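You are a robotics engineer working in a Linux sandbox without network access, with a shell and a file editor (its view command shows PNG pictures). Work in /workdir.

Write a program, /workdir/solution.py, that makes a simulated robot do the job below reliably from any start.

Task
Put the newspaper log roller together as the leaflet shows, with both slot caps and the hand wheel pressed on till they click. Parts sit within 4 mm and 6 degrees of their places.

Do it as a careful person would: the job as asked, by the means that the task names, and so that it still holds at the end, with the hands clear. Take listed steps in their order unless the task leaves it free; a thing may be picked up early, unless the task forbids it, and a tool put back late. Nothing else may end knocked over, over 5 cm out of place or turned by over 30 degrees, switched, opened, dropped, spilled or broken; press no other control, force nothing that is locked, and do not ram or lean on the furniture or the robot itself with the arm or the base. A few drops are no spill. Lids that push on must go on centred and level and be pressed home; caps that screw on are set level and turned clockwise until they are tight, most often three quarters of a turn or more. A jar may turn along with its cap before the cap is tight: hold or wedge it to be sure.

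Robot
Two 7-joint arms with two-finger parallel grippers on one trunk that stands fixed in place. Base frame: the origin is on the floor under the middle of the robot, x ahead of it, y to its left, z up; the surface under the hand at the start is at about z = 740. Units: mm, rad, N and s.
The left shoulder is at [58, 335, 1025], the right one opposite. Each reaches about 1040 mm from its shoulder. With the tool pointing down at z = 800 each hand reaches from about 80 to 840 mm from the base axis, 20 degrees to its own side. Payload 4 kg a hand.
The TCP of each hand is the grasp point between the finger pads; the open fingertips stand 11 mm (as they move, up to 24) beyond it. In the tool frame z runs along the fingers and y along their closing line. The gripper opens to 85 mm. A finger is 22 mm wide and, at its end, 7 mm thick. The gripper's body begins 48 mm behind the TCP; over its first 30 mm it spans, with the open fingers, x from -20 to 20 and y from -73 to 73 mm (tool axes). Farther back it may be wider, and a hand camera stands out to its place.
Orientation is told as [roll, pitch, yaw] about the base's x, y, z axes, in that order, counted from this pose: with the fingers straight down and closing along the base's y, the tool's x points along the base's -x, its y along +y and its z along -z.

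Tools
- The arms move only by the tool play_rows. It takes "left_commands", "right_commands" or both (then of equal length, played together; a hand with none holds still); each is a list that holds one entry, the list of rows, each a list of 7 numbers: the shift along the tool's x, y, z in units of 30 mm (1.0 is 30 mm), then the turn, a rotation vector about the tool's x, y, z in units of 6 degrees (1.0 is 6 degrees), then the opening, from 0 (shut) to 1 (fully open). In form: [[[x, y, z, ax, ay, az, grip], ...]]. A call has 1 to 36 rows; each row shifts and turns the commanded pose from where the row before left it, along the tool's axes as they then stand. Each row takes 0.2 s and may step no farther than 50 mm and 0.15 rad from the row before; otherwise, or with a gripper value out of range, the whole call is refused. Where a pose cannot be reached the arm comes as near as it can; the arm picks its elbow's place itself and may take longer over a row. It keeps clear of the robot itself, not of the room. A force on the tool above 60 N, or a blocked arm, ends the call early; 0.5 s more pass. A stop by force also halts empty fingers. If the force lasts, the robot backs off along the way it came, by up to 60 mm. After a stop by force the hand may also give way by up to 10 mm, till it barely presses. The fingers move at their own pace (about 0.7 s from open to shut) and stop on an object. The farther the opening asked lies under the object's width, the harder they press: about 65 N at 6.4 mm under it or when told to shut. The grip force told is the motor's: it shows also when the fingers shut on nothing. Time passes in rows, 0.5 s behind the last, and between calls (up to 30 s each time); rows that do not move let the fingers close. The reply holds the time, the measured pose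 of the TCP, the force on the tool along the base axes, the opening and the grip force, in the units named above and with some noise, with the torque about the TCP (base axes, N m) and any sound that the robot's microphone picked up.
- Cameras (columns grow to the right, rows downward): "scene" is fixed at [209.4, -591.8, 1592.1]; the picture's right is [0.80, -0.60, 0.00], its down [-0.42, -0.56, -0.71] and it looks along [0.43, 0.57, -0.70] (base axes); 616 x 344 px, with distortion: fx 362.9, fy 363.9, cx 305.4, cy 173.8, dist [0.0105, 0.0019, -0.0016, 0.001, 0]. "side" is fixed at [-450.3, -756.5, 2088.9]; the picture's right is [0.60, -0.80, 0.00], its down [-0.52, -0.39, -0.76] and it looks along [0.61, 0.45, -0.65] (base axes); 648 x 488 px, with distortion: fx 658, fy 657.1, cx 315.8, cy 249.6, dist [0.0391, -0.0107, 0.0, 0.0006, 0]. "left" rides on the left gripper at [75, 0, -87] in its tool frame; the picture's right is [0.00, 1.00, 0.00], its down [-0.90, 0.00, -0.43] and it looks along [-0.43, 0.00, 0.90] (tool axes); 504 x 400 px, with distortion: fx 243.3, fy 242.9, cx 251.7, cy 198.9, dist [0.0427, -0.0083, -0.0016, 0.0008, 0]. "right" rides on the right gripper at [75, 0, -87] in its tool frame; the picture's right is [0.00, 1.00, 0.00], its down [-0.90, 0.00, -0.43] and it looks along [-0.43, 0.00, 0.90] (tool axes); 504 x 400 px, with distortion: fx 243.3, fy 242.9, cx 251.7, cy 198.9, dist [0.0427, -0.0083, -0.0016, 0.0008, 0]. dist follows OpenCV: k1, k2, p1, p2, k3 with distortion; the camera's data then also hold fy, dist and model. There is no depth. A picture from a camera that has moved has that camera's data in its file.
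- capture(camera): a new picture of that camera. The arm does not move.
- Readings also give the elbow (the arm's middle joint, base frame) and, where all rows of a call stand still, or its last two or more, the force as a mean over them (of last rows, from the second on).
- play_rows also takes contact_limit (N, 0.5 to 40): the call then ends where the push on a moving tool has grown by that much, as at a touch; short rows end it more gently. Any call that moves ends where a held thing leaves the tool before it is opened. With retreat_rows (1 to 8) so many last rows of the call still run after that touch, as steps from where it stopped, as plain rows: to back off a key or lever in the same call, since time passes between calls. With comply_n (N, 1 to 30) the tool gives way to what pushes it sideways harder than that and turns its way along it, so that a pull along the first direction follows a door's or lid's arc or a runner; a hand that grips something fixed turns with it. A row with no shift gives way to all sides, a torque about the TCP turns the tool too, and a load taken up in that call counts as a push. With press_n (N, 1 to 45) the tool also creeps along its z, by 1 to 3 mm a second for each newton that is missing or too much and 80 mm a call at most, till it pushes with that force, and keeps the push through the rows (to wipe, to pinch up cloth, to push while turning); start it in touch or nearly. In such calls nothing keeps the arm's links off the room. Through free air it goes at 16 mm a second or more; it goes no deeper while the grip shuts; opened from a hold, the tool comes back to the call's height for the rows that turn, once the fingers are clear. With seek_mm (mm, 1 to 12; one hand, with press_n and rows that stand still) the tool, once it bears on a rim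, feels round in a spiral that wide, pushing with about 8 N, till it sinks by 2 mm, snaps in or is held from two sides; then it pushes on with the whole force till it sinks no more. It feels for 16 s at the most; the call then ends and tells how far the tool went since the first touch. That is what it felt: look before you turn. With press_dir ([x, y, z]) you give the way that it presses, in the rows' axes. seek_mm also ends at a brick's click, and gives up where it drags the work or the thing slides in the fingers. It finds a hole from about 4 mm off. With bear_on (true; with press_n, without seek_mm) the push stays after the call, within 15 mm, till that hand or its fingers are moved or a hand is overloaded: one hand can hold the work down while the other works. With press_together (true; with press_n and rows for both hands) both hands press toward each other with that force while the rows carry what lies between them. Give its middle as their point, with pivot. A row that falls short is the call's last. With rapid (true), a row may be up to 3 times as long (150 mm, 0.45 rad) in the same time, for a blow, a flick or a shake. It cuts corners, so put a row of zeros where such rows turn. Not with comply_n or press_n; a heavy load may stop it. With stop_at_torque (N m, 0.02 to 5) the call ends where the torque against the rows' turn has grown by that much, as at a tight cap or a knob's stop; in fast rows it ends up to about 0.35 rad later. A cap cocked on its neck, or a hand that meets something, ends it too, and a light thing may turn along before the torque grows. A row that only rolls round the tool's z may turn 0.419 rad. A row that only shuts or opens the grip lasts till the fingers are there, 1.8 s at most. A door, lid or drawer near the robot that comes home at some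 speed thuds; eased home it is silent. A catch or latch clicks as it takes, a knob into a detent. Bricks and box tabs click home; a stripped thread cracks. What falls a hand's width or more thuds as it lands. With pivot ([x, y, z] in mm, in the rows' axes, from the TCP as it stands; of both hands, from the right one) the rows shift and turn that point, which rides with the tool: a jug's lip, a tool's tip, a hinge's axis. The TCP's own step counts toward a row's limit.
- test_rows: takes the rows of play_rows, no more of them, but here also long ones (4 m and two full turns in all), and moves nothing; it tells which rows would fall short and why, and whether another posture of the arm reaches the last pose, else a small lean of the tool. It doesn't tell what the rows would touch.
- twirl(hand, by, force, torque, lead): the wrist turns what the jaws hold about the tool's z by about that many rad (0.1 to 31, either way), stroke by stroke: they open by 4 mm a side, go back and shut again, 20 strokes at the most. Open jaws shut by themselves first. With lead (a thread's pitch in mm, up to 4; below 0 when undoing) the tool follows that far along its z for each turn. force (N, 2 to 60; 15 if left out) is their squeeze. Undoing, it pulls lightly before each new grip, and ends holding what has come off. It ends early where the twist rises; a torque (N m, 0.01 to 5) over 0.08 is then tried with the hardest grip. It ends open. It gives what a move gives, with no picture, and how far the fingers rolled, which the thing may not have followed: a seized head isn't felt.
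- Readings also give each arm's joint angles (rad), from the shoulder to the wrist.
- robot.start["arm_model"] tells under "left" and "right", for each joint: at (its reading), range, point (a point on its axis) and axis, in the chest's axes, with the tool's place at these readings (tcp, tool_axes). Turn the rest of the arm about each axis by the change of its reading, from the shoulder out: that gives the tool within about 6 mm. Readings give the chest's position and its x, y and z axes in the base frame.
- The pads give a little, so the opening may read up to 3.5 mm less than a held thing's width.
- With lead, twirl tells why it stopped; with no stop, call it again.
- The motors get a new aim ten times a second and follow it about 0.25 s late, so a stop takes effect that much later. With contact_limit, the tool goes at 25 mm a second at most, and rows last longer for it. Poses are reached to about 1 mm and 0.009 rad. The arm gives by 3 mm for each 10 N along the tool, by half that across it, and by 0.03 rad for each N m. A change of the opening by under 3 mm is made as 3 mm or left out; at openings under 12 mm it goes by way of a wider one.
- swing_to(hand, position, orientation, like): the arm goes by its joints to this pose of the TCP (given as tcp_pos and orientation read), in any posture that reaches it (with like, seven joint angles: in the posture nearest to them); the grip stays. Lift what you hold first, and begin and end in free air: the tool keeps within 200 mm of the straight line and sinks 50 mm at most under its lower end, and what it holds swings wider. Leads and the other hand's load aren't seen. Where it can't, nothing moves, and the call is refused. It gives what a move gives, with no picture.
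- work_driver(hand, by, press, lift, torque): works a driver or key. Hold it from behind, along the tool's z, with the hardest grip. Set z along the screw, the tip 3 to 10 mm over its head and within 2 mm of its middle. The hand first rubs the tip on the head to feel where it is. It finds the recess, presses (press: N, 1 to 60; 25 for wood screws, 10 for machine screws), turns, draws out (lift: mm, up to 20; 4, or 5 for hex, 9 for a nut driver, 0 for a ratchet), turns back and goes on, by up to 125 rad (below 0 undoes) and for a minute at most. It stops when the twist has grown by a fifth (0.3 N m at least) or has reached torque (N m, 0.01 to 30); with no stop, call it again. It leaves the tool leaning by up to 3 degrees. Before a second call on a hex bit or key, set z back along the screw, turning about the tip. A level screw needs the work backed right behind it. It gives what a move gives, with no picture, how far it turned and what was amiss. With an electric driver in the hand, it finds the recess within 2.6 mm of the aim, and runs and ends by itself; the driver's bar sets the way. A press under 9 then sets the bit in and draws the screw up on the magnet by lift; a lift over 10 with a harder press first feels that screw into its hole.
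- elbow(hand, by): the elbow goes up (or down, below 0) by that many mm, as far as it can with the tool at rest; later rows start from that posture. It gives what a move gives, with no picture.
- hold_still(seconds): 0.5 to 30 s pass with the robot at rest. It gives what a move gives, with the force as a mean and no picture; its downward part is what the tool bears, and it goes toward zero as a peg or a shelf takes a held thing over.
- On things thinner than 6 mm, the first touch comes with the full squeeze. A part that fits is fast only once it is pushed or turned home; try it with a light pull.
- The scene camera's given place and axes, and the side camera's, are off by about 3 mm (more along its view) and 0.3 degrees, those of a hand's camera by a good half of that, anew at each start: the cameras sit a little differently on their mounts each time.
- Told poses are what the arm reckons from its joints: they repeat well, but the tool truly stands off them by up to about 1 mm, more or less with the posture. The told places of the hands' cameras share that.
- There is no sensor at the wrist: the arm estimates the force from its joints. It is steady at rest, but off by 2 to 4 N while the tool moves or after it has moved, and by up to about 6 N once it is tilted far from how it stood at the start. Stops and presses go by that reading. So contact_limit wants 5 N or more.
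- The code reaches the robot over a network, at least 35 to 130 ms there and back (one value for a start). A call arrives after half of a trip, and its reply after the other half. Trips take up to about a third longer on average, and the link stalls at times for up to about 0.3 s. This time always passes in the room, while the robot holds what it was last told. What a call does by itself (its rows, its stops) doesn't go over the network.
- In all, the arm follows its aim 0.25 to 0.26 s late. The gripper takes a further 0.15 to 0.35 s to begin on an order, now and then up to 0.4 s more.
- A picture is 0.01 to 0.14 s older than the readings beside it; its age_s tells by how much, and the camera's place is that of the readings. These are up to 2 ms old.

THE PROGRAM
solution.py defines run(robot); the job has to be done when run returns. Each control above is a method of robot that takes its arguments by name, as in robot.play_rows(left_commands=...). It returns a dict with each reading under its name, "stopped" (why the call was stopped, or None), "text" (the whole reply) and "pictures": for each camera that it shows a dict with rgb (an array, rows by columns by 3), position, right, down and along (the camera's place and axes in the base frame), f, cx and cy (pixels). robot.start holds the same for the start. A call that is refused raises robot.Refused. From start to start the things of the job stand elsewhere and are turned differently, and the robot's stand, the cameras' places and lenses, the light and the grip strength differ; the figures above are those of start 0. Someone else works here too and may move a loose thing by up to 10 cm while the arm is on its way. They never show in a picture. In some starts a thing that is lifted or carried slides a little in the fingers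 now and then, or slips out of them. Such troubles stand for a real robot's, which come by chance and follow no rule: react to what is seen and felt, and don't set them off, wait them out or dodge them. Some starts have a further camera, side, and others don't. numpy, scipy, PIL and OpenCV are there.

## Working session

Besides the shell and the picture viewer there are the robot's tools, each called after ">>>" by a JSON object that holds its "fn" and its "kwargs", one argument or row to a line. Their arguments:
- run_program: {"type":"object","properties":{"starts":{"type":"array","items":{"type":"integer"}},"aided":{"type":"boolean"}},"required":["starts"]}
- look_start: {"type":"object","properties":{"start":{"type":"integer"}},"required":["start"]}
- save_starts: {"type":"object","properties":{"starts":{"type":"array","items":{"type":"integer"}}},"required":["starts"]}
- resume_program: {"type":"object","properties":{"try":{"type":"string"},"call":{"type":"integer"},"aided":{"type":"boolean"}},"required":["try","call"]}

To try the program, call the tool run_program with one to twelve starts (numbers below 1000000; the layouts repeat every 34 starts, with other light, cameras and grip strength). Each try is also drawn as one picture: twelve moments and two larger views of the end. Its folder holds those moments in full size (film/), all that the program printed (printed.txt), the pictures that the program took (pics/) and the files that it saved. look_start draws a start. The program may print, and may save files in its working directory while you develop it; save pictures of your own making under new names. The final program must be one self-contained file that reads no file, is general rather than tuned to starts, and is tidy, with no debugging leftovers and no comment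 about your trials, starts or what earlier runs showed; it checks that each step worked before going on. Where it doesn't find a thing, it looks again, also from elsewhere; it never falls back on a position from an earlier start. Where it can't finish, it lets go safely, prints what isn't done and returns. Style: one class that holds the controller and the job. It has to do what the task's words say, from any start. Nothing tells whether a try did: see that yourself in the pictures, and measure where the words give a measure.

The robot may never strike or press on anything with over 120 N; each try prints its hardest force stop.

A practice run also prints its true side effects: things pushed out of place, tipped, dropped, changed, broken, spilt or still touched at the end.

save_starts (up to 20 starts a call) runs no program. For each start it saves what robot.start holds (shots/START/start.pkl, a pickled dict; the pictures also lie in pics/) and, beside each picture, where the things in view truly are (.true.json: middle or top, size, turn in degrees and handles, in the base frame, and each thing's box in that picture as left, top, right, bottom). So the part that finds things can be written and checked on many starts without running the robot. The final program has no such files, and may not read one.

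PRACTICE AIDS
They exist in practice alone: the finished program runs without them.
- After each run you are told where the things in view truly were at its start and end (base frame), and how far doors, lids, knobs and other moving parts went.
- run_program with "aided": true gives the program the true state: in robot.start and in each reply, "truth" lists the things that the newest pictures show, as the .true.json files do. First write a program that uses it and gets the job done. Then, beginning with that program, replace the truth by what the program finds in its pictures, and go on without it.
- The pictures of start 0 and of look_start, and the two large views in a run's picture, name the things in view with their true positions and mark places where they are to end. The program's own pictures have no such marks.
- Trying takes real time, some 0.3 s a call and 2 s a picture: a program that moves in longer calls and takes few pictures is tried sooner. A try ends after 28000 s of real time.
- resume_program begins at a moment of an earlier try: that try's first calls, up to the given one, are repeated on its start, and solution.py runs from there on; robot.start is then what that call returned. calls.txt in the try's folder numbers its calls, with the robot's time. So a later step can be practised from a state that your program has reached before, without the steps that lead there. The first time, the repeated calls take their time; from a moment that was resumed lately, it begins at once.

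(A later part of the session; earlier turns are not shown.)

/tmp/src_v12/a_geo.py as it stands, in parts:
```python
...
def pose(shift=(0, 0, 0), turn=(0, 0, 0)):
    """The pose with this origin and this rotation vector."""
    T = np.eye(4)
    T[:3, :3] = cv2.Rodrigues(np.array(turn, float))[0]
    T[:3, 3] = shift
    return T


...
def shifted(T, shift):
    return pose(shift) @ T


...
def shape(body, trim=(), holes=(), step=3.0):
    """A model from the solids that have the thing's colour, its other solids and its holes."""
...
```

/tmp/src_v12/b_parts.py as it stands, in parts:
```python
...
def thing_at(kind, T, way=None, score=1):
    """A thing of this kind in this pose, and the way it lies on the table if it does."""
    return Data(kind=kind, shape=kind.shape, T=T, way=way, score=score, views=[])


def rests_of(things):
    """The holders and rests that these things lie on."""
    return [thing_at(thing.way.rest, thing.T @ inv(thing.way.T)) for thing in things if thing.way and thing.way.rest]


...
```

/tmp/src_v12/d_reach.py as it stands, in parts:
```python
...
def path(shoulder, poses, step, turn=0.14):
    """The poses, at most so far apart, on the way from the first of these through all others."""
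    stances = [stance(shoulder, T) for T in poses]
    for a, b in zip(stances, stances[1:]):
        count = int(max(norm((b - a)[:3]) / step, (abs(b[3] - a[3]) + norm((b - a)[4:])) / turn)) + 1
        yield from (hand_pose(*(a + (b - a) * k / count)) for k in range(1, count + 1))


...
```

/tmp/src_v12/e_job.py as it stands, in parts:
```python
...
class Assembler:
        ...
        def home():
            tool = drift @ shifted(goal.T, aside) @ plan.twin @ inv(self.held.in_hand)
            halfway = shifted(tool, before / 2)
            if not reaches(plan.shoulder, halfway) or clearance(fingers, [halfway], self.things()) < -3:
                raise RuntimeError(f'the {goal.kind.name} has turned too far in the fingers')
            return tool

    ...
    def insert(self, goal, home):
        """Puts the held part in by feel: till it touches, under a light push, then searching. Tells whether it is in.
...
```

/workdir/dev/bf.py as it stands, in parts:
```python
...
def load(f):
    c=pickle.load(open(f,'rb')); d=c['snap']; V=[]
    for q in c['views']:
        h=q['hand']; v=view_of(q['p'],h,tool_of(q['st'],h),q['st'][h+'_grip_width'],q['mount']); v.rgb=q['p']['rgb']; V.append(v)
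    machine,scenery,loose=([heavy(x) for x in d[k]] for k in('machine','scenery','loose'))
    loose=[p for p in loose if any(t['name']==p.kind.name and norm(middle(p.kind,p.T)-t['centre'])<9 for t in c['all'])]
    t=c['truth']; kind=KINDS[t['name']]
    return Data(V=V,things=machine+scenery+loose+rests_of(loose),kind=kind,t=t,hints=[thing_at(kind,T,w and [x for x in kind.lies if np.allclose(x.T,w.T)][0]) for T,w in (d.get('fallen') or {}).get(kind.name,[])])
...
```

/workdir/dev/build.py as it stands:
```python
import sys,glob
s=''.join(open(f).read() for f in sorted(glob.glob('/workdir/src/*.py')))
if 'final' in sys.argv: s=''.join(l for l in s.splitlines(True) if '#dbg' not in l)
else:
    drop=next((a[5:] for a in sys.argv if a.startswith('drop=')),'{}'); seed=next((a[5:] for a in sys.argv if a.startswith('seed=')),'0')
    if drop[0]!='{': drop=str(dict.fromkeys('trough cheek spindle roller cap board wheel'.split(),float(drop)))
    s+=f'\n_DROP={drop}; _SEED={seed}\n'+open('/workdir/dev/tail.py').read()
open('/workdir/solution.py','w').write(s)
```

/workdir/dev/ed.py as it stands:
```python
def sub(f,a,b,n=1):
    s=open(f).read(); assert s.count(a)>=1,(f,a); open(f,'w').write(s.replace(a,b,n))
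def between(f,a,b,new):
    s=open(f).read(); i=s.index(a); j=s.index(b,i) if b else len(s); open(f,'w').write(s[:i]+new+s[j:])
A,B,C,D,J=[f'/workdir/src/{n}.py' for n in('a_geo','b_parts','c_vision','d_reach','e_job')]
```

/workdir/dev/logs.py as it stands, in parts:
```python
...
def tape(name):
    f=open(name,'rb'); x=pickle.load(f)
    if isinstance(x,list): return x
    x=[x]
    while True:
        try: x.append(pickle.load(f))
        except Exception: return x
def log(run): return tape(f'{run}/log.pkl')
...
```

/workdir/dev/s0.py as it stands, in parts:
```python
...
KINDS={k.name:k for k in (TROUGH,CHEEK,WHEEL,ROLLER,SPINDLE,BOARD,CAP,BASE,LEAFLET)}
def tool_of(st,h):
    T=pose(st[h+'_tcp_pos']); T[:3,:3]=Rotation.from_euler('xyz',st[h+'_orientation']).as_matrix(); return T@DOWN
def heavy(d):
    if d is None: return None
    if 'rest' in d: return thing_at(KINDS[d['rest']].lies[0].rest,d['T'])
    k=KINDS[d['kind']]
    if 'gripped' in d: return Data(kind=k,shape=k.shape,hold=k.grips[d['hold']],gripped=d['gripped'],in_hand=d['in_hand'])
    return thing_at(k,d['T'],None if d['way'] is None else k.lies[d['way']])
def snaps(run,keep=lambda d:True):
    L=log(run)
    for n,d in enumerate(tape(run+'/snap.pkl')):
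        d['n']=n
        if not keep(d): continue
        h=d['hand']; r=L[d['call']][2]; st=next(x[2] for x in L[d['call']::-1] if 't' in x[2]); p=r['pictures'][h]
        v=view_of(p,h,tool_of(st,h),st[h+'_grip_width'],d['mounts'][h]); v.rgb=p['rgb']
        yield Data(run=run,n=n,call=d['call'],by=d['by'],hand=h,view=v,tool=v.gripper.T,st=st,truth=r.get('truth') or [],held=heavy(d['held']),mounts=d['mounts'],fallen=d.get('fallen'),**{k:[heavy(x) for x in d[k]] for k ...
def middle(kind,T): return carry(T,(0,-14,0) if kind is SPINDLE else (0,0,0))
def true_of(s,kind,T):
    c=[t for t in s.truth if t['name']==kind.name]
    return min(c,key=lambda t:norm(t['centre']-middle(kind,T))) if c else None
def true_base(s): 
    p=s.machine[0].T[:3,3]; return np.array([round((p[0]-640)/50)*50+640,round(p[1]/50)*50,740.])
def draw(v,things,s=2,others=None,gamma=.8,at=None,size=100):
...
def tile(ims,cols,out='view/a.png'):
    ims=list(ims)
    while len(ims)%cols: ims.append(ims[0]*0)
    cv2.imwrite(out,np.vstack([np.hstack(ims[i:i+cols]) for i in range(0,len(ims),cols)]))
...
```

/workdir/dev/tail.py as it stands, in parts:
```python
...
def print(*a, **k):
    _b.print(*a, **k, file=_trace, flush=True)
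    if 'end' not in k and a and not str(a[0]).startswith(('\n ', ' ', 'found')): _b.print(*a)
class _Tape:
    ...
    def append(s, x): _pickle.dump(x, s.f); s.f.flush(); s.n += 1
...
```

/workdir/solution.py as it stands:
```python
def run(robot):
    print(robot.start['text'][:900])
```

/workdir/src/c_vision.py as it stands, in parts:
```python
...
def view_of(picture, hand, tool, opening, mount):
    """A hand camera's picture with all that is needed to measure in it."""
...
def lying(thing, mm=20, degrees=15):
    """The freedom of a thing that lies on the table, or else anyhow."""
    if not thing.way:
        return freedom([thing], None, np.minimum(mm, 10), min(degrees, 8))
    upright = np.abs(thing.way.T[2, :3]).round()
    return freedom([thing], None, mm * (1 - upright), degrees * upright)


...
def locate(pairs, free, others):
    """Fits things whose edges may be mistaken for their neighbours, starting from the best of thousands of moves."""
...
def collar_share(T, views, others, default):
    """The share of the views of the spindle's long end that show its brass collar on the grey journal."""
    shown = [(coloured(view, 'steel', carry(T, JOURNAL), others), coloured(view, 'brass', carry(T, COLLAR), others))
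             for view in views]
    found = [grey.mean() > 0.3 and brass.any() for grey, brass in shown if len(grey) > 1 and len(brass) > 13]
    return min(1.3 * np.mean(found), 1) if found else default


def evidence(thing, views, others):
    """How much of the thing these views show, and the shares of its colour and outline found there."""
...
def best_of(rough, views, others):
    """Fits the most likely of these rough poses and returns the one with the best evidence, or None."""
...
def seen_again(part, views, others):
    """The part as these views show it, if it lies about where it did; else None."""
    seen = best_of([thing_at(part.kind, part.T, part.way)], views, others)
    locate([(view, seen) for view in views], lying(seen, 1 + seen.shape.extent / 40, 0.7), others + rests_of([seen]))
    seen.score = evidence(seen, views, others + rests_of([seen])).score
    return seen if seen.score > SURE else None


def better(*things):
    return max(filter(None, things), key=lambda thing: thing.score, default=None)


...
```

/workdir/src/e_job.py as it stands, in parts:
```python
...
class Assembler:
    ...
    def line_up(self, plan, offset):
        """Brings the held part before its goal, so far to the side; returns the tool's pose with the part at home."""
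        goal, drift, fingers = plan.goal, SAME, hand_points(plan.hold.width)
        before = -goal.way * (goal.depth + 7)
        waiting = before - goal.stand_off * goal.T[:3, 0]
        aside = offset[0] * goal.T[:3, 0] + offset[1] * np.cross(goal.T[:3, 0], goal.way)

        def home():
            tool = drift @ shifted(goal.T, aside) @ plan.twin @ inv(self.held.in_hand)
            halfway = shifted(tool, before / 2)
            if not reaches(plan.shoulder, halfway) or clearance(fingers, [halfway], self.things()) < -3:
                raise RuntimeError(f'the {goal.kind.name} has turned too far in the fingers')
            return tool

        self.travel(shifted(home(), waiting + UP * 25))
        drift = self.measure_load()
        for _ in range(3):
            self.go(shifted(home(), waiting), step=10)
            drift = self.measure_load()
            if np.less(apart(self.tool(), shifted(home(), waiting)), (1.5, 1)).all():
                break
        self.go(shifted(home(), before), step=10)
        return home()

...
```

View /workdir/runs/039_start1007/pics/092_left.png

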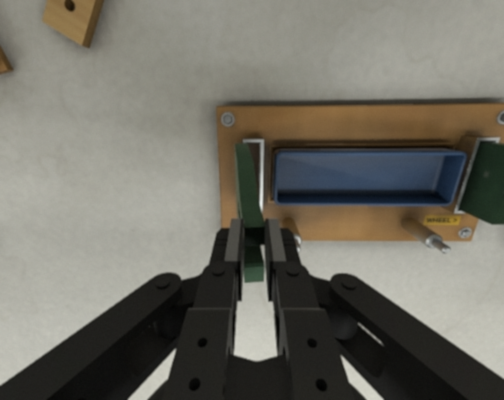

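```bash
cd /workdir && python3 - <<'E'
import sys; sys.path.insert(0,'dev')
from ed import *
sub(J,"self.go(shifted(home(), waiting), step=10)","self.go(shifted(home(), waiting), step=10, contact_limit=14)")
E
python3 dev/build.py
```

```text
(no output)
```

>>> {"fn": "run_program", "kwargs": {
  "starts": [169,170,171,172,173,174,175,176,177,178],
  "aided": true
}}

```text
start 169: the program ran to its end; ended at 570 s after 314 calls; force stops 0; side effects: none; picture: runs/042_start169/film.png
truly, at the start (base frame, mm): side cheek middle [727.0, 367.0, 808.0], turned -58.0 degrees; side cheek middle [755.0, 323.0, 808.0], turned -58.0 degrees; water trough middle [746.0, 12.0, 754.0], turned -85.0 degrees; feed board middle [511.0, 246.0, 746.0], turned -18.0 degrees; winding spindle middle [635.0, -215.0, 759.0], turned -96.0 degrees; pressure roller middle [616.0, -270.0, 764.0], turned -96.0 degrees; slot cap middle [443.0, -22.0, 748.0], turned 176.0 degrees; slot cap middle [482.0, 375.0, 748.0], turned 127.0 degrees; hand wheel middle [661.0, -397.0, 772.0], turned 1.0 degrees; shaft rest middle [619.0, -242.0, 752.0], turned -96.0 degrees; wheel rest middle [661.0, -404.0, 749.0], turned -89.0 degrees
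truly, at the end (base frame, mm): side cheek middle [640.0, 112.0, 818.0], turned -90.0 degrees; side cheek middle [640.0, -112.0, 818.0], turned -90.0 degrees; water trough middle [640.0, -1.0, 772.0], turned -90.0 degrees; feed board middle [580.0, 0.0, 809.0], turned -90.0 degrees; winding spindle middle [639.0, -14.0, 820.0], turned 180.0 degrees; pressure roller middle [639.0, 0.0, 846.0], turned 0.0 degrees; slot cap middle [640.0, -112.0, 876.0], turned 90.0 degrees; slot cap middle [640.0, 112.0, 876.0], turned 90.0 degrees; hand wheel middle [639.0, -151.0, 820.0], turned 0.0 degrees; wheel rest middle [661.0, -404.0, 749.0], turned -89.0 degrees
the slot cap has left the fingers; looking again
The log roller is put together.
cpu 63.0 calls 315 pictures 72 MB 277

start 170: the program ran to its end; ended at 573 s after 314 calls; force stops 0; side effects: none; picture: runs/042_start170/film.png
truly, at the start (base frame, mm): side cheek middle [817.0, 378.0, 808.0], turned -101.0 degrees; side cheek middle [807.0, 327.0, 808.0], turned -101.0 degrees; water trough middle [556.0, 242.0, 754.0], turned -3.0 degrees; feed board middle [442.0, 436.0, 746.0], turned -74.0 degrees; winding spindle middle [538.0, -191.0, 759.0], turned -101.0 degrees; pressure roller middle [515.0, -243.0, 764.0], turned -101.0 degrees; slot cap middle [689.0, 222.0, 748.0], turned 75.0 degrees; slot cap middle [429.0, 72.0, 748.0], turned -61.0 degrees; hand wheel middle [735.0, -398.0, 772.0], turned -11.0 degrees; shaft rest middle [520.0, -216.0, 752.0], turned -101.0 degrees; leaflet middle [895.0, -99.0, 873.0], turned -94.0 degrees; wheel rest middle [734.0, -405.0, 749.0], turned -101.0 degrees
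truly, at the end (base frame, mm): side cheek middle [640.0, 112.0, 818.0], turned -90.0 degrees; side cheek middle [640.0, -112.0, 818.0], turned -90.0 degrees; water trough middle [640.0, 0.0, 772.0], turned -90.0 degrees; feed board middle [580.0, 0.0, 809.0], turned -90.0 degrees; winding spindle middle [640.0, -13.0, 820.0], turned -180.0 degrees; pressure roller middle [640.0, -1.0, 846.0], turned 0.0 degrees; slot cap middle [640.0, 112.0, 876.0], turned 90.0 degrees; slot cap middle [640.0, -112.0, 876.0], turned -90.0 degrees; hand wheel middle [641.0, -150.0, 820.0], turned 0.0 degrees
the hand wheel has left the fingers; looking again
The log roller is put together.
cpu 69.1 calls 315 pictures 77 MB 275

start 171: the program ran to its end; ended at 509 s after 278 calls; force stops 0; side effects: none; picture: runs/042_start171/film.png
truly, at the start (base frame, mm): side cheek middle [741.0, 420.0, 808.0], turned -104.0 degrees; side cheek middle [729.0, 370.0, 808.0], turned -104.0 degrees; water trough middle [453.0, 8.0, 754.0], turned 52.0 degrees; feed board middle [806.0, 249.0, 746.0], turned 175.0 degrees; winding spindle middle [552.0, -230.0, 759.0], turned -92.0 degrees; pressure roller middle [537.0, -286.0, 764.0], turned -92.0 degrees; slot cap middle [483.0, 204.0, 748.0], turned -160.0 degrees; slot cap middle [505.0, 328.0, 748.0], turned -169.0 degrees; hand wheel middle [655.0, -387.0, 772.0], turned -29.0 degrees; shaft rest middle [538.0, -258.0, 752.0], turned -92.0 degrees; wheel rest middle [652.0, -393.0, 749.0], turned -119.0 degrees; leaflet middle [881.0, -112.0, 873.0], turned -84.0 degrees
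truly, at the end (base frame, mm): side cheek middle [640.0, 112.0, 818.0], turned -90.0 degrees; side cheek middle [640.0, -112.0, 818.0], turned -90.0 degrees; water trough middle [640.0, 1.0, 772.0], turned 90.0 degrees; feed board middle [580.0, 0.0, 809.0], turned 90.0 degrees; winding spindle middle [640.0, -14.0, 820.0], turned -180.0 degrees; pressure roller middle [640.0, 0.0, 846.0], turned 0.0 degrees; slot cap middle [640.0, -112.0, 876.0], turned 90.0 degrees; slot cap middle [640.0, 112.0, 876.0], turned -90.0 degrees; hand wheel middle [641.0, -151.0, 820.0], turned 0.0 degrees; wheel rest middle [652.0, -393.0, 749.0], turned -119.0 degrees
The log roller is put together.
cpu 62.3 calls 279 pictures 60 MB 247

start 172: the program ran to its end; ended at 1006 s after 478 calls; force stops 0; side effects: none; picture: runs/042_start172/film.png
truly, at the start (base frame, mm): side cheek middle [786.0, 300.0, 808.0], turned -122.0 degrees; side cheek middle [758.0, 256.0, 808.0], turned -122.0 degrees; water trough middle [414.0, -5.0, 754.0], turned 116.0 degrees; feed board middle [386.0, 271.0, 746.0], turned 93.0 degrees; winding spindle middle [663.0, -295.0, 759.0], turned -85.0 degrees; pressure roller middle [655.0, -352.0, 764.0], turned -85.0 degrees; slot cap middle [693.0, 111.0, 748.0], turned -171.0 degrees; slot cap middle [518.0, 313.0, 748.0], turned -165.0 degrees; hand wheel middle [685.0, -514.0, 772.0], turned -33.0 degrees; shaft rest middle [653.0, -324.0, 752.0], turned -85.0 degrees; cheek holder middle [772.0, 278.0, 753.0], turned -122.0 degrees; wheel rest middle [681.0, -520.0, 749.0], turned -123.0 degrees
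truly, at the end (base frame, mm): side cheek middle [640.0, 12.0, 818.0], turned -90.0 degrees; side cheek middle [640.0, -212.0, 818.0], turned -90.0 degrees; water trough middle [639.0, -99.0, 772.0], turned 90.0 degrees; feed board middle [386.0, 271.0, 746.0], turned 93.0 degrees; winding spindle middle [663.0, -295.0, 759.0], turned -85.0 degrees; pressure roller middle [655.0, -352.0, 764.0], turned -85.0 degrees; slot cap middle [693.0, 111.0, 748.0], turned -171.0 degrees; slot cap middle [518.0, 313.0, 748.0], turned -165.0 degrees; hand wheel middle [685.0, -514.0, 772.0], turned -33.0 degrees; wheel rest middle [681.0, -520.0, 749.0], turned -123.0 degrees
the winding spindle is no longer where it was; looking again
the winding spindle is no longer where it was; looking again
the winding spindle is no longer where it was; looking again
the winding spindle is no longer where it was; looking again
the winding spindle is no longer where it was; looking again
the winding spindle is no longer where it was; looking again
the winding spindle is no longer where it was; looking again
the winding spindle is no longer where it was; looking again
the winding spindle is no longer where it was; looking again
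the winding spindle is no longer where it was; looking again
the winding spindle is no longer where it was; looking again
the winding spindle is no longer where it was; looking again
Stopped: the winding spindle could not be fitted. Not done: fitting the winding spindle, fitting the pressure roller, fitting the slot cap, fitting the slot cap, fitting the feed board, fitting the hand wheel.
cpu 127.6 calls 479 pictures 165 MB 246

start 173: the program ran to its end; ended at 485 s after 260 calls; force stops 0; side effects: none; picture: runs/042_start173/film.png
truly, at the start (base frame, mm): side cheek middle [719.0, 362.0, 808.0], turned -113.0 degrees; side cheek middle [699.0, 315.0, 808.0], turned -113.0 degrees; water trough middle [442.0, 239.0, 754.0], turned 60.0 degrees; feed board middle [572.0, 446.0, 746.0], turned 173.0 degrees; winding spindle middle [659.0, -178.0, 759.0], turned -100.0 degrees; pressure roller middle [637.0, -231.0, 764.0], turned -100.0 degrees; slot cap middle [782.0, 180.0, 748.0], turned 85.0 degrees; slot cap middle [763.0, 558.0, 748.0], turned -177.0 degrees; hand wheel middle [562.0, -330.0, 772.0], turned -27.0 degrees; shaft rest middle [642.0, -204.0, 752.0], turned -100.0 degrees; wheel rest middle [558.0, -337.0, 749.0], turned -117.0 degrees
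truly, at the end (base frame, mm): side cheek middle [640.0, 162.0, 818.0], turned -90.0 degrees; side cheek middle [640.0, -62.0, 818.0], turned -90.0 degrees; water trough middle [640.0, 50.0, 772.0], turned 90.0 degrees; feed board middle [580.0, 50.0, 809.0], turned 90.0 degrees; winding spindle middle [640.0, 36.0, 820.0], turned 180.0 degrees; pressure roller middle [640.0, 49.0, 846.0], turned 0.0 degrees; slot cap middle [640.0, -62.0, 876.0], turned 90.0 degrees; slot cap middle [640.0, 162.0, 876.0], turned 90.0 degrees; hand wheel middle [640.0, -101.0, 820.0], turned 0.0 degrees; wheel rest middle [559.0, -337.0, 749.0], turned -117.0 degrees
The log roller is put together.
cpu 57.1 calls 261 pictures 57 MB 246

start 174: the program ran to its end; ended at 482 s after 267 calls; force stops 0; side effects: none; picture: runs/042_start174/film.png
truly, at the start (base frame, mm): side cheek middle [692.0, 413.0, 808.0], turned -122.0 degrees; side cheek middle [664.0, 368.0, 808.0], turned -122.0 degrees; water trough middle [625.0, 208.0, 754.0], turned 6.0 degrees; feed board middle [756.0, 288.0, 746.0], turned 180.0 degrees; winding spindle middle [530.0, -198.0, 759.0], turned -104.0 degrees; pressure roller middle [504.0, -250.0, 764.0], turned -104.0 degrees; slot cap middle [793.0, 431.0, 748.0], turned 28.0 degrees; slot cap middle [498.0, 484.0, 748.0], turned 105.0 degrees; hand wheel middle [705.0, -406.0, 772.0], turned -17.0 degrees; shaft rest middle [510.0, -222.0, 752.0], turned -104.0 degrees; wheel rest middle [703.0, -412.0, 749.0], turned -107.0 degrees
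truly, at the end (base frame, mm): side cheek middle [640.0, 112.0, 818.0], turned -90.0 degrees; side cheek middle [640.0, -112.0, 818.0], turned -90.0 degrees; water trough middle [641.0, 0.0, 772.0], turned -90.0 degrees; feed board middle [580.0, 0.0, 809.0], turned 90.0 degrees; winding spindle middle [639.0, -14.0, 820.0], turned 180.0 degrees; pressure roller middle [639.0, -1.0, 846.0], turned 0.0 degrees; slot cap middle [640.0, 112.0, 876.0], turned 90.0 degrees; slot cap middle [640.0, -112.0, 876.0], turned 90.0 degrees; hand wheel middle [639.0, -151.0, 820.0], turned 0.0 degrees
The log roller is put together.
cpu 56.9 calls 268 pictures 61 MB 248

start 175: the program ran to its end; ended at 503 s after 271 calls; force stops 0; side effects: none; picture: runs/042_start175/film.png
truly, at the start (base frame, mm): side cheek middle [666.0, 366.0, 808.0], turned -118.0 degrees; side cheek middle [642.0, 320.0, 808.0], turned -118.0 degrees; water trough middle [824.0, 113.0, 754.0], turned 95.0 degrees; feed board middle [543.0, 519.0, 746.0], turned -74.0 degrees; winding spindle middle [683.0, -166.0, 759.0], turned -104.0 degrees; pressure roller middle [656.0, -217.0, 764.0], turned -104.0 degrees; slot cap middle [775.0, 278.0, 748.0], turned 91.0 degrees; slot cap middle [482.0, 157.0, 748.0], turned -40.0 degrees; hand wheel middle [619.0, -325.0, 772.0], turned -24.0 degrees; shaft rest middle [663.0, -190.0, 752.0], turned -104.0 degrees; cheek holder middle [654.0, 343.0, 753.0], turned -118.0 degrees; wheel rest middle [616.0, -331.0, 749.0], turned -114.0 degrees
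truly, at the end (base frame, mm): side cheek middle [690.0, 162.0, 818.0], turned -90.0 degrees; side cheek middle [690.0, -62.0, 818.0], turned -90.0 degrees; water trough middle [690.0, 50.0, 772.0], turned 90.0 degrees; feed board middle [630.0, 50.0, 809.0], turned 90.0 degrees; winding spindle middle [690.0, 37.0, 820.0], turned -180.0 degrees; pressure roller middle [690.0, 50.0, 846.0], turned 0.0 degrees; slot cap middle [690.0, 162.0, 876.0], turned 90.0 degrees; slot cap middle [690.0, -62.0, 876.0], turned -90.0 degrees; hand wheel middle [690.0, -100.0, 820.0], turned 0.0 degrees
The log roller is put together.
cpu 52.9 calls 272 pictures 58 MB 251

start 176: the program ran to its end; ended at 548 s after 298 calls; force stops 0; side effects: none; picture: runs/042_start176/film.png
truly, at the start (base frame, mm): side cheek middle [609.0, 444.0, 808.0], turned -88.0 degrees; side cheek middle [611.0, 392.0, 808.0], turned -88.0 degrees; water trough middle [682.0, 228.0, 754.0], turned 6.0 degrees; feed board middle [667.0, 300.0, 746.0], turned 0.0 degrees; winding spindle middle [606.0, -215.0, 759.0], turned -96.0 degrees; pressure roller middle [587.0, -269.0, 764.0], turned -96.0 degrees; slot cap middle [499.0, 257.0, 748.0], turned 9.0 degrees; slot cap middle [388.0, 382.0, 748.0], turned 122.0 degrees; hand wheel middle [678.0, -373.0, 772.0], turned 8.0 degrees; shaft rest middle [590.0, -242.0, 752.0], turned -96.0 degrees; wheel rest middle [679.0, -380.0, 749.0], turned -82.0 degrees; cheek holder middle [610.0, 418.0, 753.0], turned -88.0 degrees; leaflet middle [916.0, -138.0, 873.0], turned -77.0 degrees
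truly, at the end (base frame, mm): side cheek middle [640.0, 112.0, 818.0], turned -90.0 degrees; side cheek middle [640.0, -112.0, 818.0], turned -90.0 degrees; water trough middle [641.0, 0.0, 772.0], turned -90.0 degrees; feed board middle [580.0, 0.0, 809.0], turned -90.0 degrees; winding spindle middle [640.0, -14.0, 820.0], turned 180.0 degrees; pressure roller middle [640.0, 0.0, 846.0], turned 0.0 degrees; slot cap middle [640.0, -112.0, 876.0], turned -90.0 degrees; slot cap middle [640.0, 113.0, 876.0], turned 90.0 degrees; hand wheel middle [640.0, -151.0, 820.0], turned 0.0 degrees; cheek holder middle [610.0, 418.0, 753.0], turned -88.0 degrees
the slot cap is no longer where it was; looking again
The log roller is put together.
cpu 56.7 calls 299 pictures 71 MB 248

start 177: the program ran to its end; ended at 495 s after 267 calls; force stops 0; side effects: none; picture: runs/042_start177/film.png
truly, at the start (base frame, mm): side cheek middle [769.0, 529.0, 808.0], turned -102.0 degrees; side cheek middle [759.0, 478.0, 808.0], turned -102.0 degrees; water trough middle [553.0, 284.0, 754.0], turned -175.0 degrees; feed board middle [656.0, 392.0, 746.0], turned -6.0 degrees; winding spindle middle [549.0, -113.0, 759.0], turned -81.0 degrees; pressure roller middle [545.0, -170.0, 764.0], turned -81.0 degrees; slot cap middle [603.0, 487.0, 748.0], turned -134.0 degrees; slot cap middle [626.0, 608.0, 748.0], turned 111.0 degrees; hand wheel middle [529.0, -305.0, 772.0], turned 28.0 degrees; shaft rest middle [541.0, -143.0, 752.0], turned -81.0 degrees; wheel rest middle [533.0, -311.0, 749.0], turned -62.0 degrees
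truly, at the end (base frame, mm): side cheek middle [640.0, 212.0, 818.0], turned -90.0 degrees; side cheek middle [640.0, -12.0, 818.0], turned -90.0 degrees; water trough middle [641.0, 101.0, 772.0], turned 90.0 degrees; feed board middle [580.0, 100.0, 809.0], turned -90.0 degrees; winding spindle middle [640.0, 88.0, 820.0], turned -180.0 degrees; pressure roller middle [640.0, 99.0, 846.0], turned -180.0 degrees; slot cap middle [640.0, -12.0, 876.0], turned -90.0 degrees; slot cap middle [640.0, 212.0, 876.0], turned 90.0 degrees; hand wheel middle [640.0, -49.0, 820.0], turned 0.0 degrees; wheel rest middle [533.0, -311.0, 749.0], turned -62.0 degrees
The log roller is put together.
cpu 59.0 calls 268 pictures 60 MB 245

start 178: the program ran to its end; ended at 522 s after 270 calls; force stops 0; side effects: none; picture: runs/042_start178/film.png
truly, at the start (base frame, mm): side cheek middle [646.0, 525.0, 808.0], turned -86.0 degrees; side cheek middle [649.0, 473.0, 808.0], turned -86.0 degrees; water trough middle [458.0, 280.0, 754.0], turned -150.0 degrees; feed board middle [631.0, 389.0, 746.0], turned 0.0 degrees; winding spindle middle [656.0, -104.0, 759.0], turned -82.0 degrees; pressure roller middle [651.0, -162.0, 764.0], turned -82.0 degrees; slot cap middle [771.0, 318.0, 748.0], turned 19.0 degrees; slot cap middle [532.0, 530.0, 748.0], turned 81.0 degrees; hand wheel middle [551.0, -282.0, 772.0], turned -9.0 degrees; shaft rest middle [647.0, -134.0, 752.0], turned -82.0 degrees; wheel rest middle [550.0, -289.0, 749.0], turned -99.0 degrees; cheek holder middle [647.0, 499.0, 753.0], turned -86.0 degrees
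truly, at the end (base frame, mm): side cheek middle [640.0, 212.0, 818.0], turned -90.0 degrees; side cheek middle [640.0, -11.0, 818.0], turned -90.0 degrees; water trough middle [639.0, 101.0, 772.0], turned 90.0 degrees; feed board middle [580.0, 100.0, 809.0], turned -90.0 degrees; winding spindle middle [640.0, 87.0, 820.0], turned 180.0 degrees; pressure roller middle [639.0, 100.0, 846.0], turned 0.0 degrees; slot cap middle [640.0, -11.0, 876.0], turned 90.0 degrees; slot cap middle [640.0, 212.0, 876.0], turned 90.0 degrees; hand wheel middle [639.0, -50.0, 820.0], turned 0.0 degrees; cheek holder middle [647.0, 499.0, 753.0], turned -86.0 degrees
The log roller is put together.
cpu 56.2 calls 271 pictures 61 MB 243
```

```bash
cd /workdir; grep -E "found|spindle|TROUBLE" runs/042_start172/trace.txt | cut -c1-330 | head -14; cat > dev/f9.py <<'E'
# remeasure scores and overlay for the picks of one kind in a run
from s0 import *
r,name=sys.argv[1],sys.argv[2]; kind=[k for n,k in KINDS.items() if name in n][0]; ims=[]; prev=None
n=[i for i,s in enumerate(STEPS) if s.kind is kind][0]+1
for s in snaps(r,lambda d:d['by']=='pick' and len(d['machine'])==n):
    part=[p for p in s.loose if p.kind is kind][0]; loose=[p for p in s.loose if p is not part]; others=s.machine+s.scenery+loose+rests_of(loose)
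    views=[s.view] if prev is None or s.call-prev.call>2 else [prev.view,s.view]; prev=s
    seen=best_of([thing_at(kind,part.T,part.way)],views,others); a=seen.score
    locate([(v,seen) for v in views],lying(seen,1+seen.shape.extent/40,.7),others+rests_of([seen]))
    e=evidence(seen,views,others+rests_of([seen])); t=true_of(s,kind,seen.T)
    print(s.call,len(views),round(a,2),{k:round(float(x),2) for k,x in vars(e).items()},'collar',collar_share(seen.T,views,others,-1),collar_share(seen.T@HALF_TURN[1],views,others,-1),'err',(middle(kind,seen.T)-t['centre']).round(1) if t else None,'before',(middle(kind,part.T)-t['centre']).round(1) if t else None)
    if len(ims)<2: ims.append(draw(s.view,[seen],s=1.5 if 0 else 2,others=others))
    if len(ims)>=2 and s.call>int(sys.argv[3]): break
tile(ims[:1],1)
E
python3 dev/f9.py runs/042_start172 spindle 170
```

```text
found [('rough', [414.0, -5.0, 754.0], 0, 0.91), ('cheek', [787.0, 301.0, 808.0], 0, 0.83), ('cheek', [758.0, 256.0, 808.0], 0, 0.87), ('wheel', [685.0, -513.0, 772.0], 0, 0.78), ('oller', [656.0, -352.0, 764.0], 0, 0.72), ('indle', [650.0, -294.0, 759.0], 0, 0.52), ('board', [386.0, 272.0, 746.0], 0, 0.87), ('t cap', [693.0, 11
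  167 winding spindle right 3.3 22 48 [  0. -20. -15.] [0. 0. 1.] skew 0 
the winding spindle is no longer where it was; looking again
 TROUBLE 180.8 None None 48.3 96
found [('wheel', [685.0, -514.0, 772.0], 0, 0.9), ('oller', [655.0, -352.0, 764.0], 0, 0.78), ('indle', [649.0, -294.0, 759.0], 0, 0.56), ('board', [386.0, 272.0, 746.0], 0, 0.95), ('t cap', [693.0, 112.0, 748.0], 0, 0.97), ('t cap', [518.0, 314.0, 748.0], 0, 0.98)]
  229 winding spindle right 3.3 22 48 [  0. -20. -15.] [0. 0. 1.] skew 0 
the winding spindle is no longer where it was; looking again
 TROUBLE 246.5 None None 48.1 128
found [('wheel', [685.0, -514.0, 772.0], 0, 0.91), ('oller', [655.0, -351.0, 764.0], 0, 0.75), ('indle', [650.0, -293.0, 759.0], 0, 0.6), ('board', [386.0, 272.0, 746.0], 0, 0.97), ('t cap', [693.0, 112.0, 748.0], 0, 0.95), ('t cap', [518.0, 315.0, 748.0], 0, 0.97)]
  293 winding spindle right 3.3 22 48 [  0. -20. -15.] [0. 0. 1.] skew 0 
the winding spindle is no longer where it was; looking again
 TROUBLE 312.0 None None 48.1 158
found [('wheel', [685.0, -514.0, 772.0], 0, 0.88), ('oller', [655.0, -352.0, 764.0], 0, 0.76), ('indle', [649.0, -294.0, 759.0], 0, 0.52), ('board', [386.0, 272.0, 746.0], 0, 0.96), ('t cap', [693.0, 112.0, 748.0], 0, 0.97), ('t cap', [518.0, 314.0, 748.0], 0, 0.98)]
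  359 winding spindle right 3.3 22 48 [  0. -20. -15.] [0. 0. 1.] skew 0 
95 1 0.35 {'seen': 0.9, 'colour': 0.59, 'edges': 0.64, 'score': 0.37} collar 1 0.0 err [0.1 9.8 0. ] before [ 0.5  1.8 -0. ]
127 1 0.34 {'seen': 0.89, 'colour': 0.59, 'edges': 0.64, 'score': 0.38} collar 1 0.0 err [-0.5  9.8 -0. ] before [ 0.1  2.3 -0. ]
157 1 0.39 {'seen': 0.89, 'colour': 0.59, 'edges': 0.64, 'score': 0.38} collar 1 0.0 err [-0.3  9.9 -0. ] before [ 0.8  3.  -0. ]
187 1 0.36 {'seen': 0.9, 'colour': 0.59, 'edges': 0.64, 'score': 0.38} collar 1 0.0 err [-0.4  9.8 -0. ] before [ 0.1  2.8 -0. ]
```

View /workdir/view/a.png

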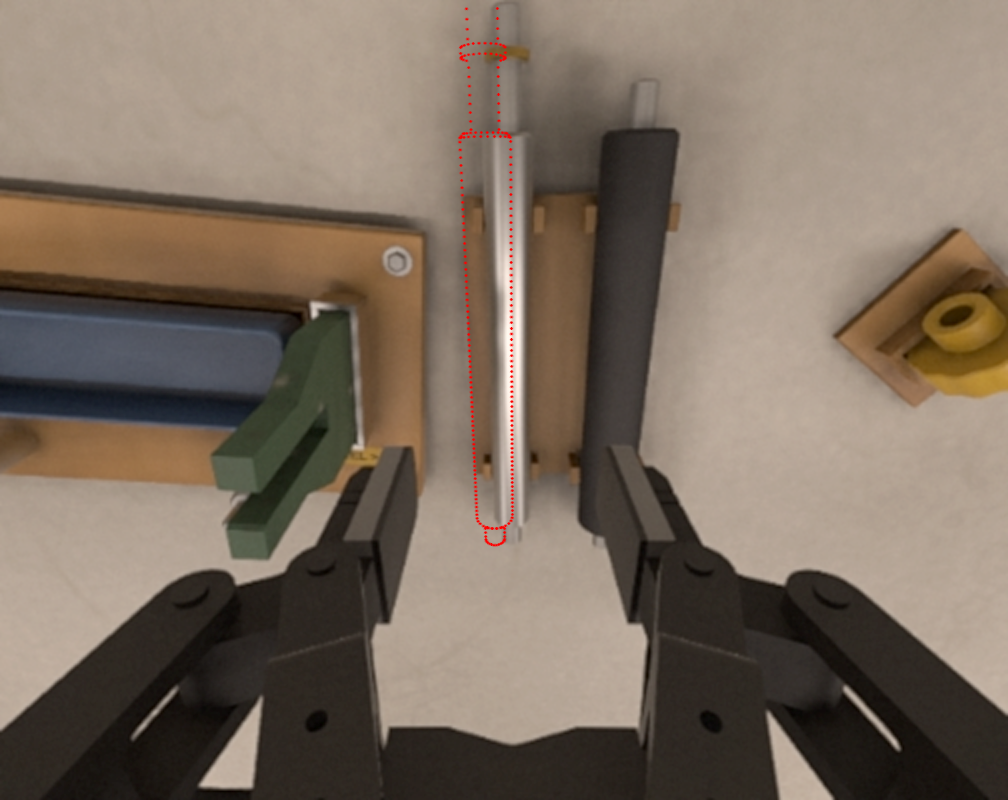

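```bash
cd /workdir && cat > dev/mkp.py <<'E'
# collects the pictures taken before a pick, with the model's state and the truth -> picks/RUN.pkl (light)
import sys,glob,pickle,os; sys.path.insert(0,'dev')
from logs import *
os.makedirs('picks',exist_ok=True)
for r in sorted(r for a in sys.argv[1:] for r in glob.glob(f'runs/{a}*')):
    if os.path.exists(f'picks/{r[5:]}.pkl') or not os.path.exists(r+'/log.pkl'): continue
    L=log(r); out=[]
    for d in tape(r+'/snap.pkl'):
        if d['by']!='pick': continue
        x=L[d['call']][2]; st=next(y[2] for y in L[d['call']::-1] if 't' in y[2])
        out.append(dict(d,pic=x['pictures'][d['hand']],truth=x.get('truth') or [],st={k:v for k,v in st.items() if k not in('pictures','truth')}))
    pickle.dump(out,open(f'picks/{r[5:]}.pkl','wb')); print(r,len(out),end=' | ')
E
python3 dev/mkp.py 032 033 034 035 040 042 | tail -c 400; cat > dev/bq.py <<'E'
# benchmark of seen_again on the first picture of each pick
from s0 import *
import pickle
from multiprocessing import Pool
def cases(f):
    prev=None
    for d in pickle.load(open(f,'rb')):
        first=prev is None or d['call']-prev>2; prev=d['call']
        if not first: continue
        h,st=d['hand'],d['st']; tool=tool_of(st,h); v=view_of(d['pic'],h,tool,st[h+'_grip_width'],d['mounts'][h]); v.rgb=d['pic']['rgb']
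        s=Data(call=d['call'],view=v,truth=d['truth'],**{k:[heavy(x) for x in d[k]] for k in('machine','scenery','loose')})
        kind=STEPS[len(s.machine)-1].kind; part=min((p for p in s.loose if p.kind is kind),key=lambda p:norm((p.T-tool)[:2,3]))
        if not part.way: continue
        loose=[p for p in s.loose if p is not part]; s.part=part; s.others=s.machine+s.scenery+loose+rests_of(loose)
        t=true_of(s,kind,part.T); base=s.machine[0].T[:3,3]-true_base(s)
        if t is None: continue
        s.true=np.array(t['centre']); s.moved=norm(middle(kind,part.T)-s.true)>15
        yield s
def one(f):
    out=[]
    for s in cases(f):
        t0=time.process_time(); seen=seen_again(s.part,[s.view],s.others)
        out.append((f[6:-4],s.call,s.part.kind.name,s.moved,seen and round(float(seen.score),2),seen and (middle(seen.kind,seen.T)-s.true).round(1),time.process_time()-t0))
    return out
if __name__=='__main__':
    if len(sys.argv)>2: exec(open(sys.argv[2]).read())
    with Pool(2) as p: R=sum(p.map(one,sorted(glob.glob('picks/*.pkl')),1),[])
    pickle.dump(R,open(sys.argv[1],'wb'))
    for n in KINDS:
        Q=[r for r in R if r[2]==n and not r[3]]
        if Q:
            G=[r for r in Q if r[4]]; e=np.array([norm(r[5]) for r in G]); sc=np.array([r[4] for r in G])
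            print(n,len(Q),'none',len(Q)-len(G),'err med/95/max',np.percentile(e,[50,95,100]),'score min/5/med',*np.percentile(sc,[0,5,50]).round(2),'cpu %.2f'%np.mean([r[6] for r in Q]))
    print('moved',[(r[2][-5:],r[4]) for r in R if r[3]])
    print('bad',[r[:3]+r[4:6] for r in R if not r[3] and(not r[4] or r[4]<.6 or norm(r[5])>4)][:25])
E
export OMP_NUM_THREADS=1 OPENBLAS_NUM_THREADS=1; time python3 dev/bq.py /tmp/q0.pkl
```

```text
161 20 | runs/040_start162 18 | runs/040_start163 20 | runs/040_start164 18 | runs/040_start165 20 | runs/040_start166 18 | runs/040_start167 20 | runs/040_start168 18 | runs/042_start169 20 | runs/042_start170 20 | runs/042_start171 20 | runs/042_start172 19 | runs/042_start173 19 | runs/042_start174 19 | runs/042_start175 18 | runs/042_start176 20 | runs/042_start177 18 | runs/042_start178 18 | water trough 57 none 0 err med/95/max [0.8 1.8 2.7] score min/5/med 0.83 0.88 0.93 cpu 0.05
side cheek 117 none 1 err med/95/max [0.7 1.5 2.2] score min/5/med 0.8 0.85 0.94 cpu 0.03
hand wheel 75 none 0 err med/95/max [1.1 2.1 2.8] score min/5/med 0.79 0.81 0.86 cpu 0.02
pressure roller 89 none 0 err med/95/max [0.7 1.1 2.3] score min/5/med 0.8 0.84 0.88 cpu 0.29
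winding spindle 67 none 11 err med/95/max [1.4 2.5 4.2] score min/5/med 0.46 0.58 0.74 cpu 0.44
feed board 73 none 0 err med/95/max [0.9 1.9 2.6] score min/5/med 0.91 0.97 0.99 cpu 0.03
slot cap 123 none 0 err med/95/max [1.  2.  2.4] score min/5/med 0.91 0.97 1.0 cpu 0.02
moved []
bad [('033_start132', 100, 'winding spindle', 0.5, array([2.4, 3.3, 0. ])), ('034_start133', 55, 'side cheek', None, None), ('034_start136', 88, 'winding spindle', 0.58, array([ 0.8, -0.3, -0. ])), ('042_start172', 95, 'winding spindle', None, None), ('042_start172', 127, 'winding spindle', None, None), ('042_start172', 157, 'winding spindle', None, None), ('042_start172', 187, 'winding spindle', None, None), ('042_start172', 217, 'winding spindle', None, None), ('042_start172', 247, 'winding spindle', 0.46, array([ 0.3,  4.2, -0. ])), ('042_start172', 279, 'winding spindle', None, None), ('042_start172', 309, 'winding spindle', None, None), ('042_start172', 339, 'winding spindle', None, None), ('042_start172', 369, 'winding spindle', None, None), ('042_start172', 401, 'winding spindle', None, None), ('042_start172', 433, 'winding spindle', None, None), ('042_start174', 91, 'winding spindle', 0.57, array([ 1.1, -0.8, -0. ]))]
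real	0m41.977s
user	1m20.626s
sys	0m0.497s
```

```bash
cd /workdir && cat > dev/bq2.py <<'E'
# spindle picks with perturbed priors, for several versions of seen_again
from bq import *
def v0(part,views,others): return seen_again(part,views,others)
def fin(seen,views,others,mm):
    locate([(view, seen) for view in views], lying(seen, mm + seen.shape.extent / 40, 0.7), others + rests_of([seen]))
    seen.score = evidence(seen, views, others + rests_of([seen])).score; return seen
def v1(part,views,others):
    return fin(thing_at(part.kind,part.T,part.way),views,others,3)
def v2(part,views,others):
    return better(*(fin(x,views,others,m) for x,m in ((best_of([thing_at(part.kind, part.T, part.way)], views, others),1),(thing_at(part.kind,part.T,part.way),3))))
def v3(part,views,others):
    best=None
    for a in (0,-5,5):
        best=better(best,fin(best_of([thing_at(part.kind, part.T@pose((a,0,0)), part.way)], views, others),views,others,1))
        if best.score>.75: break
    return best
V=[v0,v1,v2,v3]
def two(f):
    out=[]; n=0
    for s in cases(f):
        if s.part.kind is not SPINDLE or (n:=n+1)>2: continue
        T0=s.part.T
        for dx in (-4,-2,0,2,4):
            s.part.T=T0@pose((dx,0,0)); row=[]
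            for v in V:
                seen=v(s.part,[s.view],s.others); row.append((seen.score,norm(middle(SPINDLE,seen.T)-s.true)) if seen else (0,99))
            out.append((f[6:-4],s.call,dx,row))
    return out
if __name__=='__main__':
    with Pool(2) as p: R=sum(p.map(two,sorted(glob.glob('picks/*.pkl')),1),[])
    A=np.array([r[3] for r in R])
    for k,v in enumerate(V): print(v.__name__,len(A),'score<.45',(A[:,k,0]<.45).sum(),'accepted with err>3.5',((A[:,k,0]>=.45)&(A[:,k,1]>3.5)).sum(),'score min/5/med',np.percentile(A[:,k,0],[0,5,50]).round(2).tolist(),'err med/95',np.percentile(A[:,k,1],[50,95]))
    for r in R:
        if any(sc<.5 or e>3.5 for sc,e in r[3][2:]): print(r[:3],[(round(float(a),2),round(float(b),1)) for a,b in r[3]])
E
export OMP_NUM_THREADS=1 OPENBLAS_NUM_THREADS=1; time PYTHONPATH=dev python3 dev/bq2.py | head -30
```

```text
Traceback (most recent call last):
  File "/workdir/dev/bq2.py", line 2, in <module>
    from bq import *
  File "/workdir/dev/bq.py", line 2, in <module>
    from s0 import *
  File "/workdir/dev/s0.py", line 3, in <module>
    from logs import *
  File "/workdir/dev/logs.py", line 1, in <module>
    import pickle, numpy as np, cv2, sys
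ModuleNotFoundError: No module named 'cv2'

real	0m0.089s
user	0m0.067s
sys	0m0.019s
```

```bash
cd /workdir && export OMP_NUM_THREADS=1 OPENBLAS_NUM_THREADS=1; time python3 dev/bq2.py | head -30
```

```text
v0 285 score<.45 37 accepted with err>3.5 21 score min/5/med [0.0, 0.0, 0.7] err med/95 [ 1.6 99. ]
v1 285 score<.45 59 accepted with err>3.5 2 score min/5/med [0.26, 0.35, 0.71] err med/95 [ 1.7 10.6]
v2 285 score<.45 22 accepted with err>3.5 14 score min/5/med [0.33, 0.41, 0.72] err med/95 [1.5 5.1]
v3 285 score<.45 3 accepted with err>3.5 1 score min/5/med [0.42, 0.61, 0.74] err med/95 [1.3 2.4]
('032_start117', 94, 4) [(0.62, 3.7), (0.38, 10.5), (0.62, 3.7), (0.62, 3.7)]
('032_start118', 92, 4) [(0.62, 4.4), (0.35, 10.6), (0.62, 4.4), (0.74, 1.8)]
('032_start120', 124, 4) [(0.0, 99.0), (0.33, 10.6), (0.33, 10.6), (0.7, 1.5)]
('032_start121', 89, -4) [(0.0, 99.0), (0.36, 10.4), (0.41, 4.8), (0.68, 0.9)]
('032_start121', 89, 2) [(0.0, 99.0), (0.36, 10.5), (0.44, 4.8), (0.44, 4.8)]
('032_start121', 89, 4) [(0.0, 99.0), (0.36, 10.5), (0.44, 4.8), (0.68, 0.9)]
('033_start126', 90, 2) [(0.68, 3.6), (0.67, 3.1), (0.68, 3.6), (0.75, 1.6)]
('033_start131', 91, -4) [(0.0, 99.0), (0.35, 10.5), (0.39, 5.4), (0.68, 1.8)]
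('033_start131', 91, 2) [(0.46, 4.7), (0.35, 10.5), (0.46, 4.7), (0.68, 1.6)]
('033_start131', 91, 4) [(0.47, 4.7), (0.36, 10.1), (0.47, 4.7), (0.68, 1.6)]
('033_start132', 100, 0) [(0.5, 4.1), (0.35, 9.8), (0.5, 4.1), (0.68, 2.4)]
('033_start132', 100, 2) [(0.5, 4.7), (0.33, 10.3), (0.5, 4.7), (0.68, 2.3)]
('033_start132', 100, 4) [(0.49, 4.5), (0.36, 10.0), (0.49, 4.5), (0.67, 2.3)]
('034_start135', 89, -4) [(0.0, 99.0), (0.63, 3.6), (0.63, 3.6), (0.71, 0.7)]
('034_start135', 89, 2) [(0.0, 99.0), (0.34, 10.0), (0.4, 4.5), (0.7, 0.6)]
('034_start138', 90, 4) [(0.0, 99.0), (0.36, 10.6), (0.36, 10.6), (0.78, 1.1)]
('035_start144', 94, 2) [(0.64, 5.0), (0.37, 10.2), (0.64, 5.0), (0.78, 2.4)]
('035_start144', 94, 4) [(0.63, 4.4), (0.36, 10.2), (0.63, 4.4), (0.78, 2.4)]
('035_start147', 92, -4) [(0.69, 3.6), (0.64, 3.0), (0.69, 3.6), (0.78, 1.4)]
('040_start162', 93, -4) [(0.0, 99.0), (0.4, 4.7), (0.4, 4.7), (0.68, 1.5)]
('040_start162', 93, -2) [(0.0, 99.0), (0.33, 10.6), (0.39, 4.5), (0.68, 1.6)]
('040_start162', 93, 4) [(0.0, 99.0), (0.34, 10.8), (0.45, 5.2), (0.69, 1.6)]
('040_start165', 99, -4) [(0.0, 99.0), (0.4, 10.4), (0.41, 5.6), (0.74, 1.7)]
('040_start165', 99, 4) [(0.0, 99.0), (0.41, 10.4), (0.41, 10.3), (0.73, 1.8)]
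('040_start166', 93, -4) [(0.0, 99.0), (0.38, 11.1), (0.41, 5.1), (0.75, 2.6)]
('040_start166', 93, -2) [(0.45, 4.8), (0.38, 11.2), (0.45, 4.8), (0.76, 2.6)]
real	4m41.639s
user	9m12.162s
sys	0m0.789s
```

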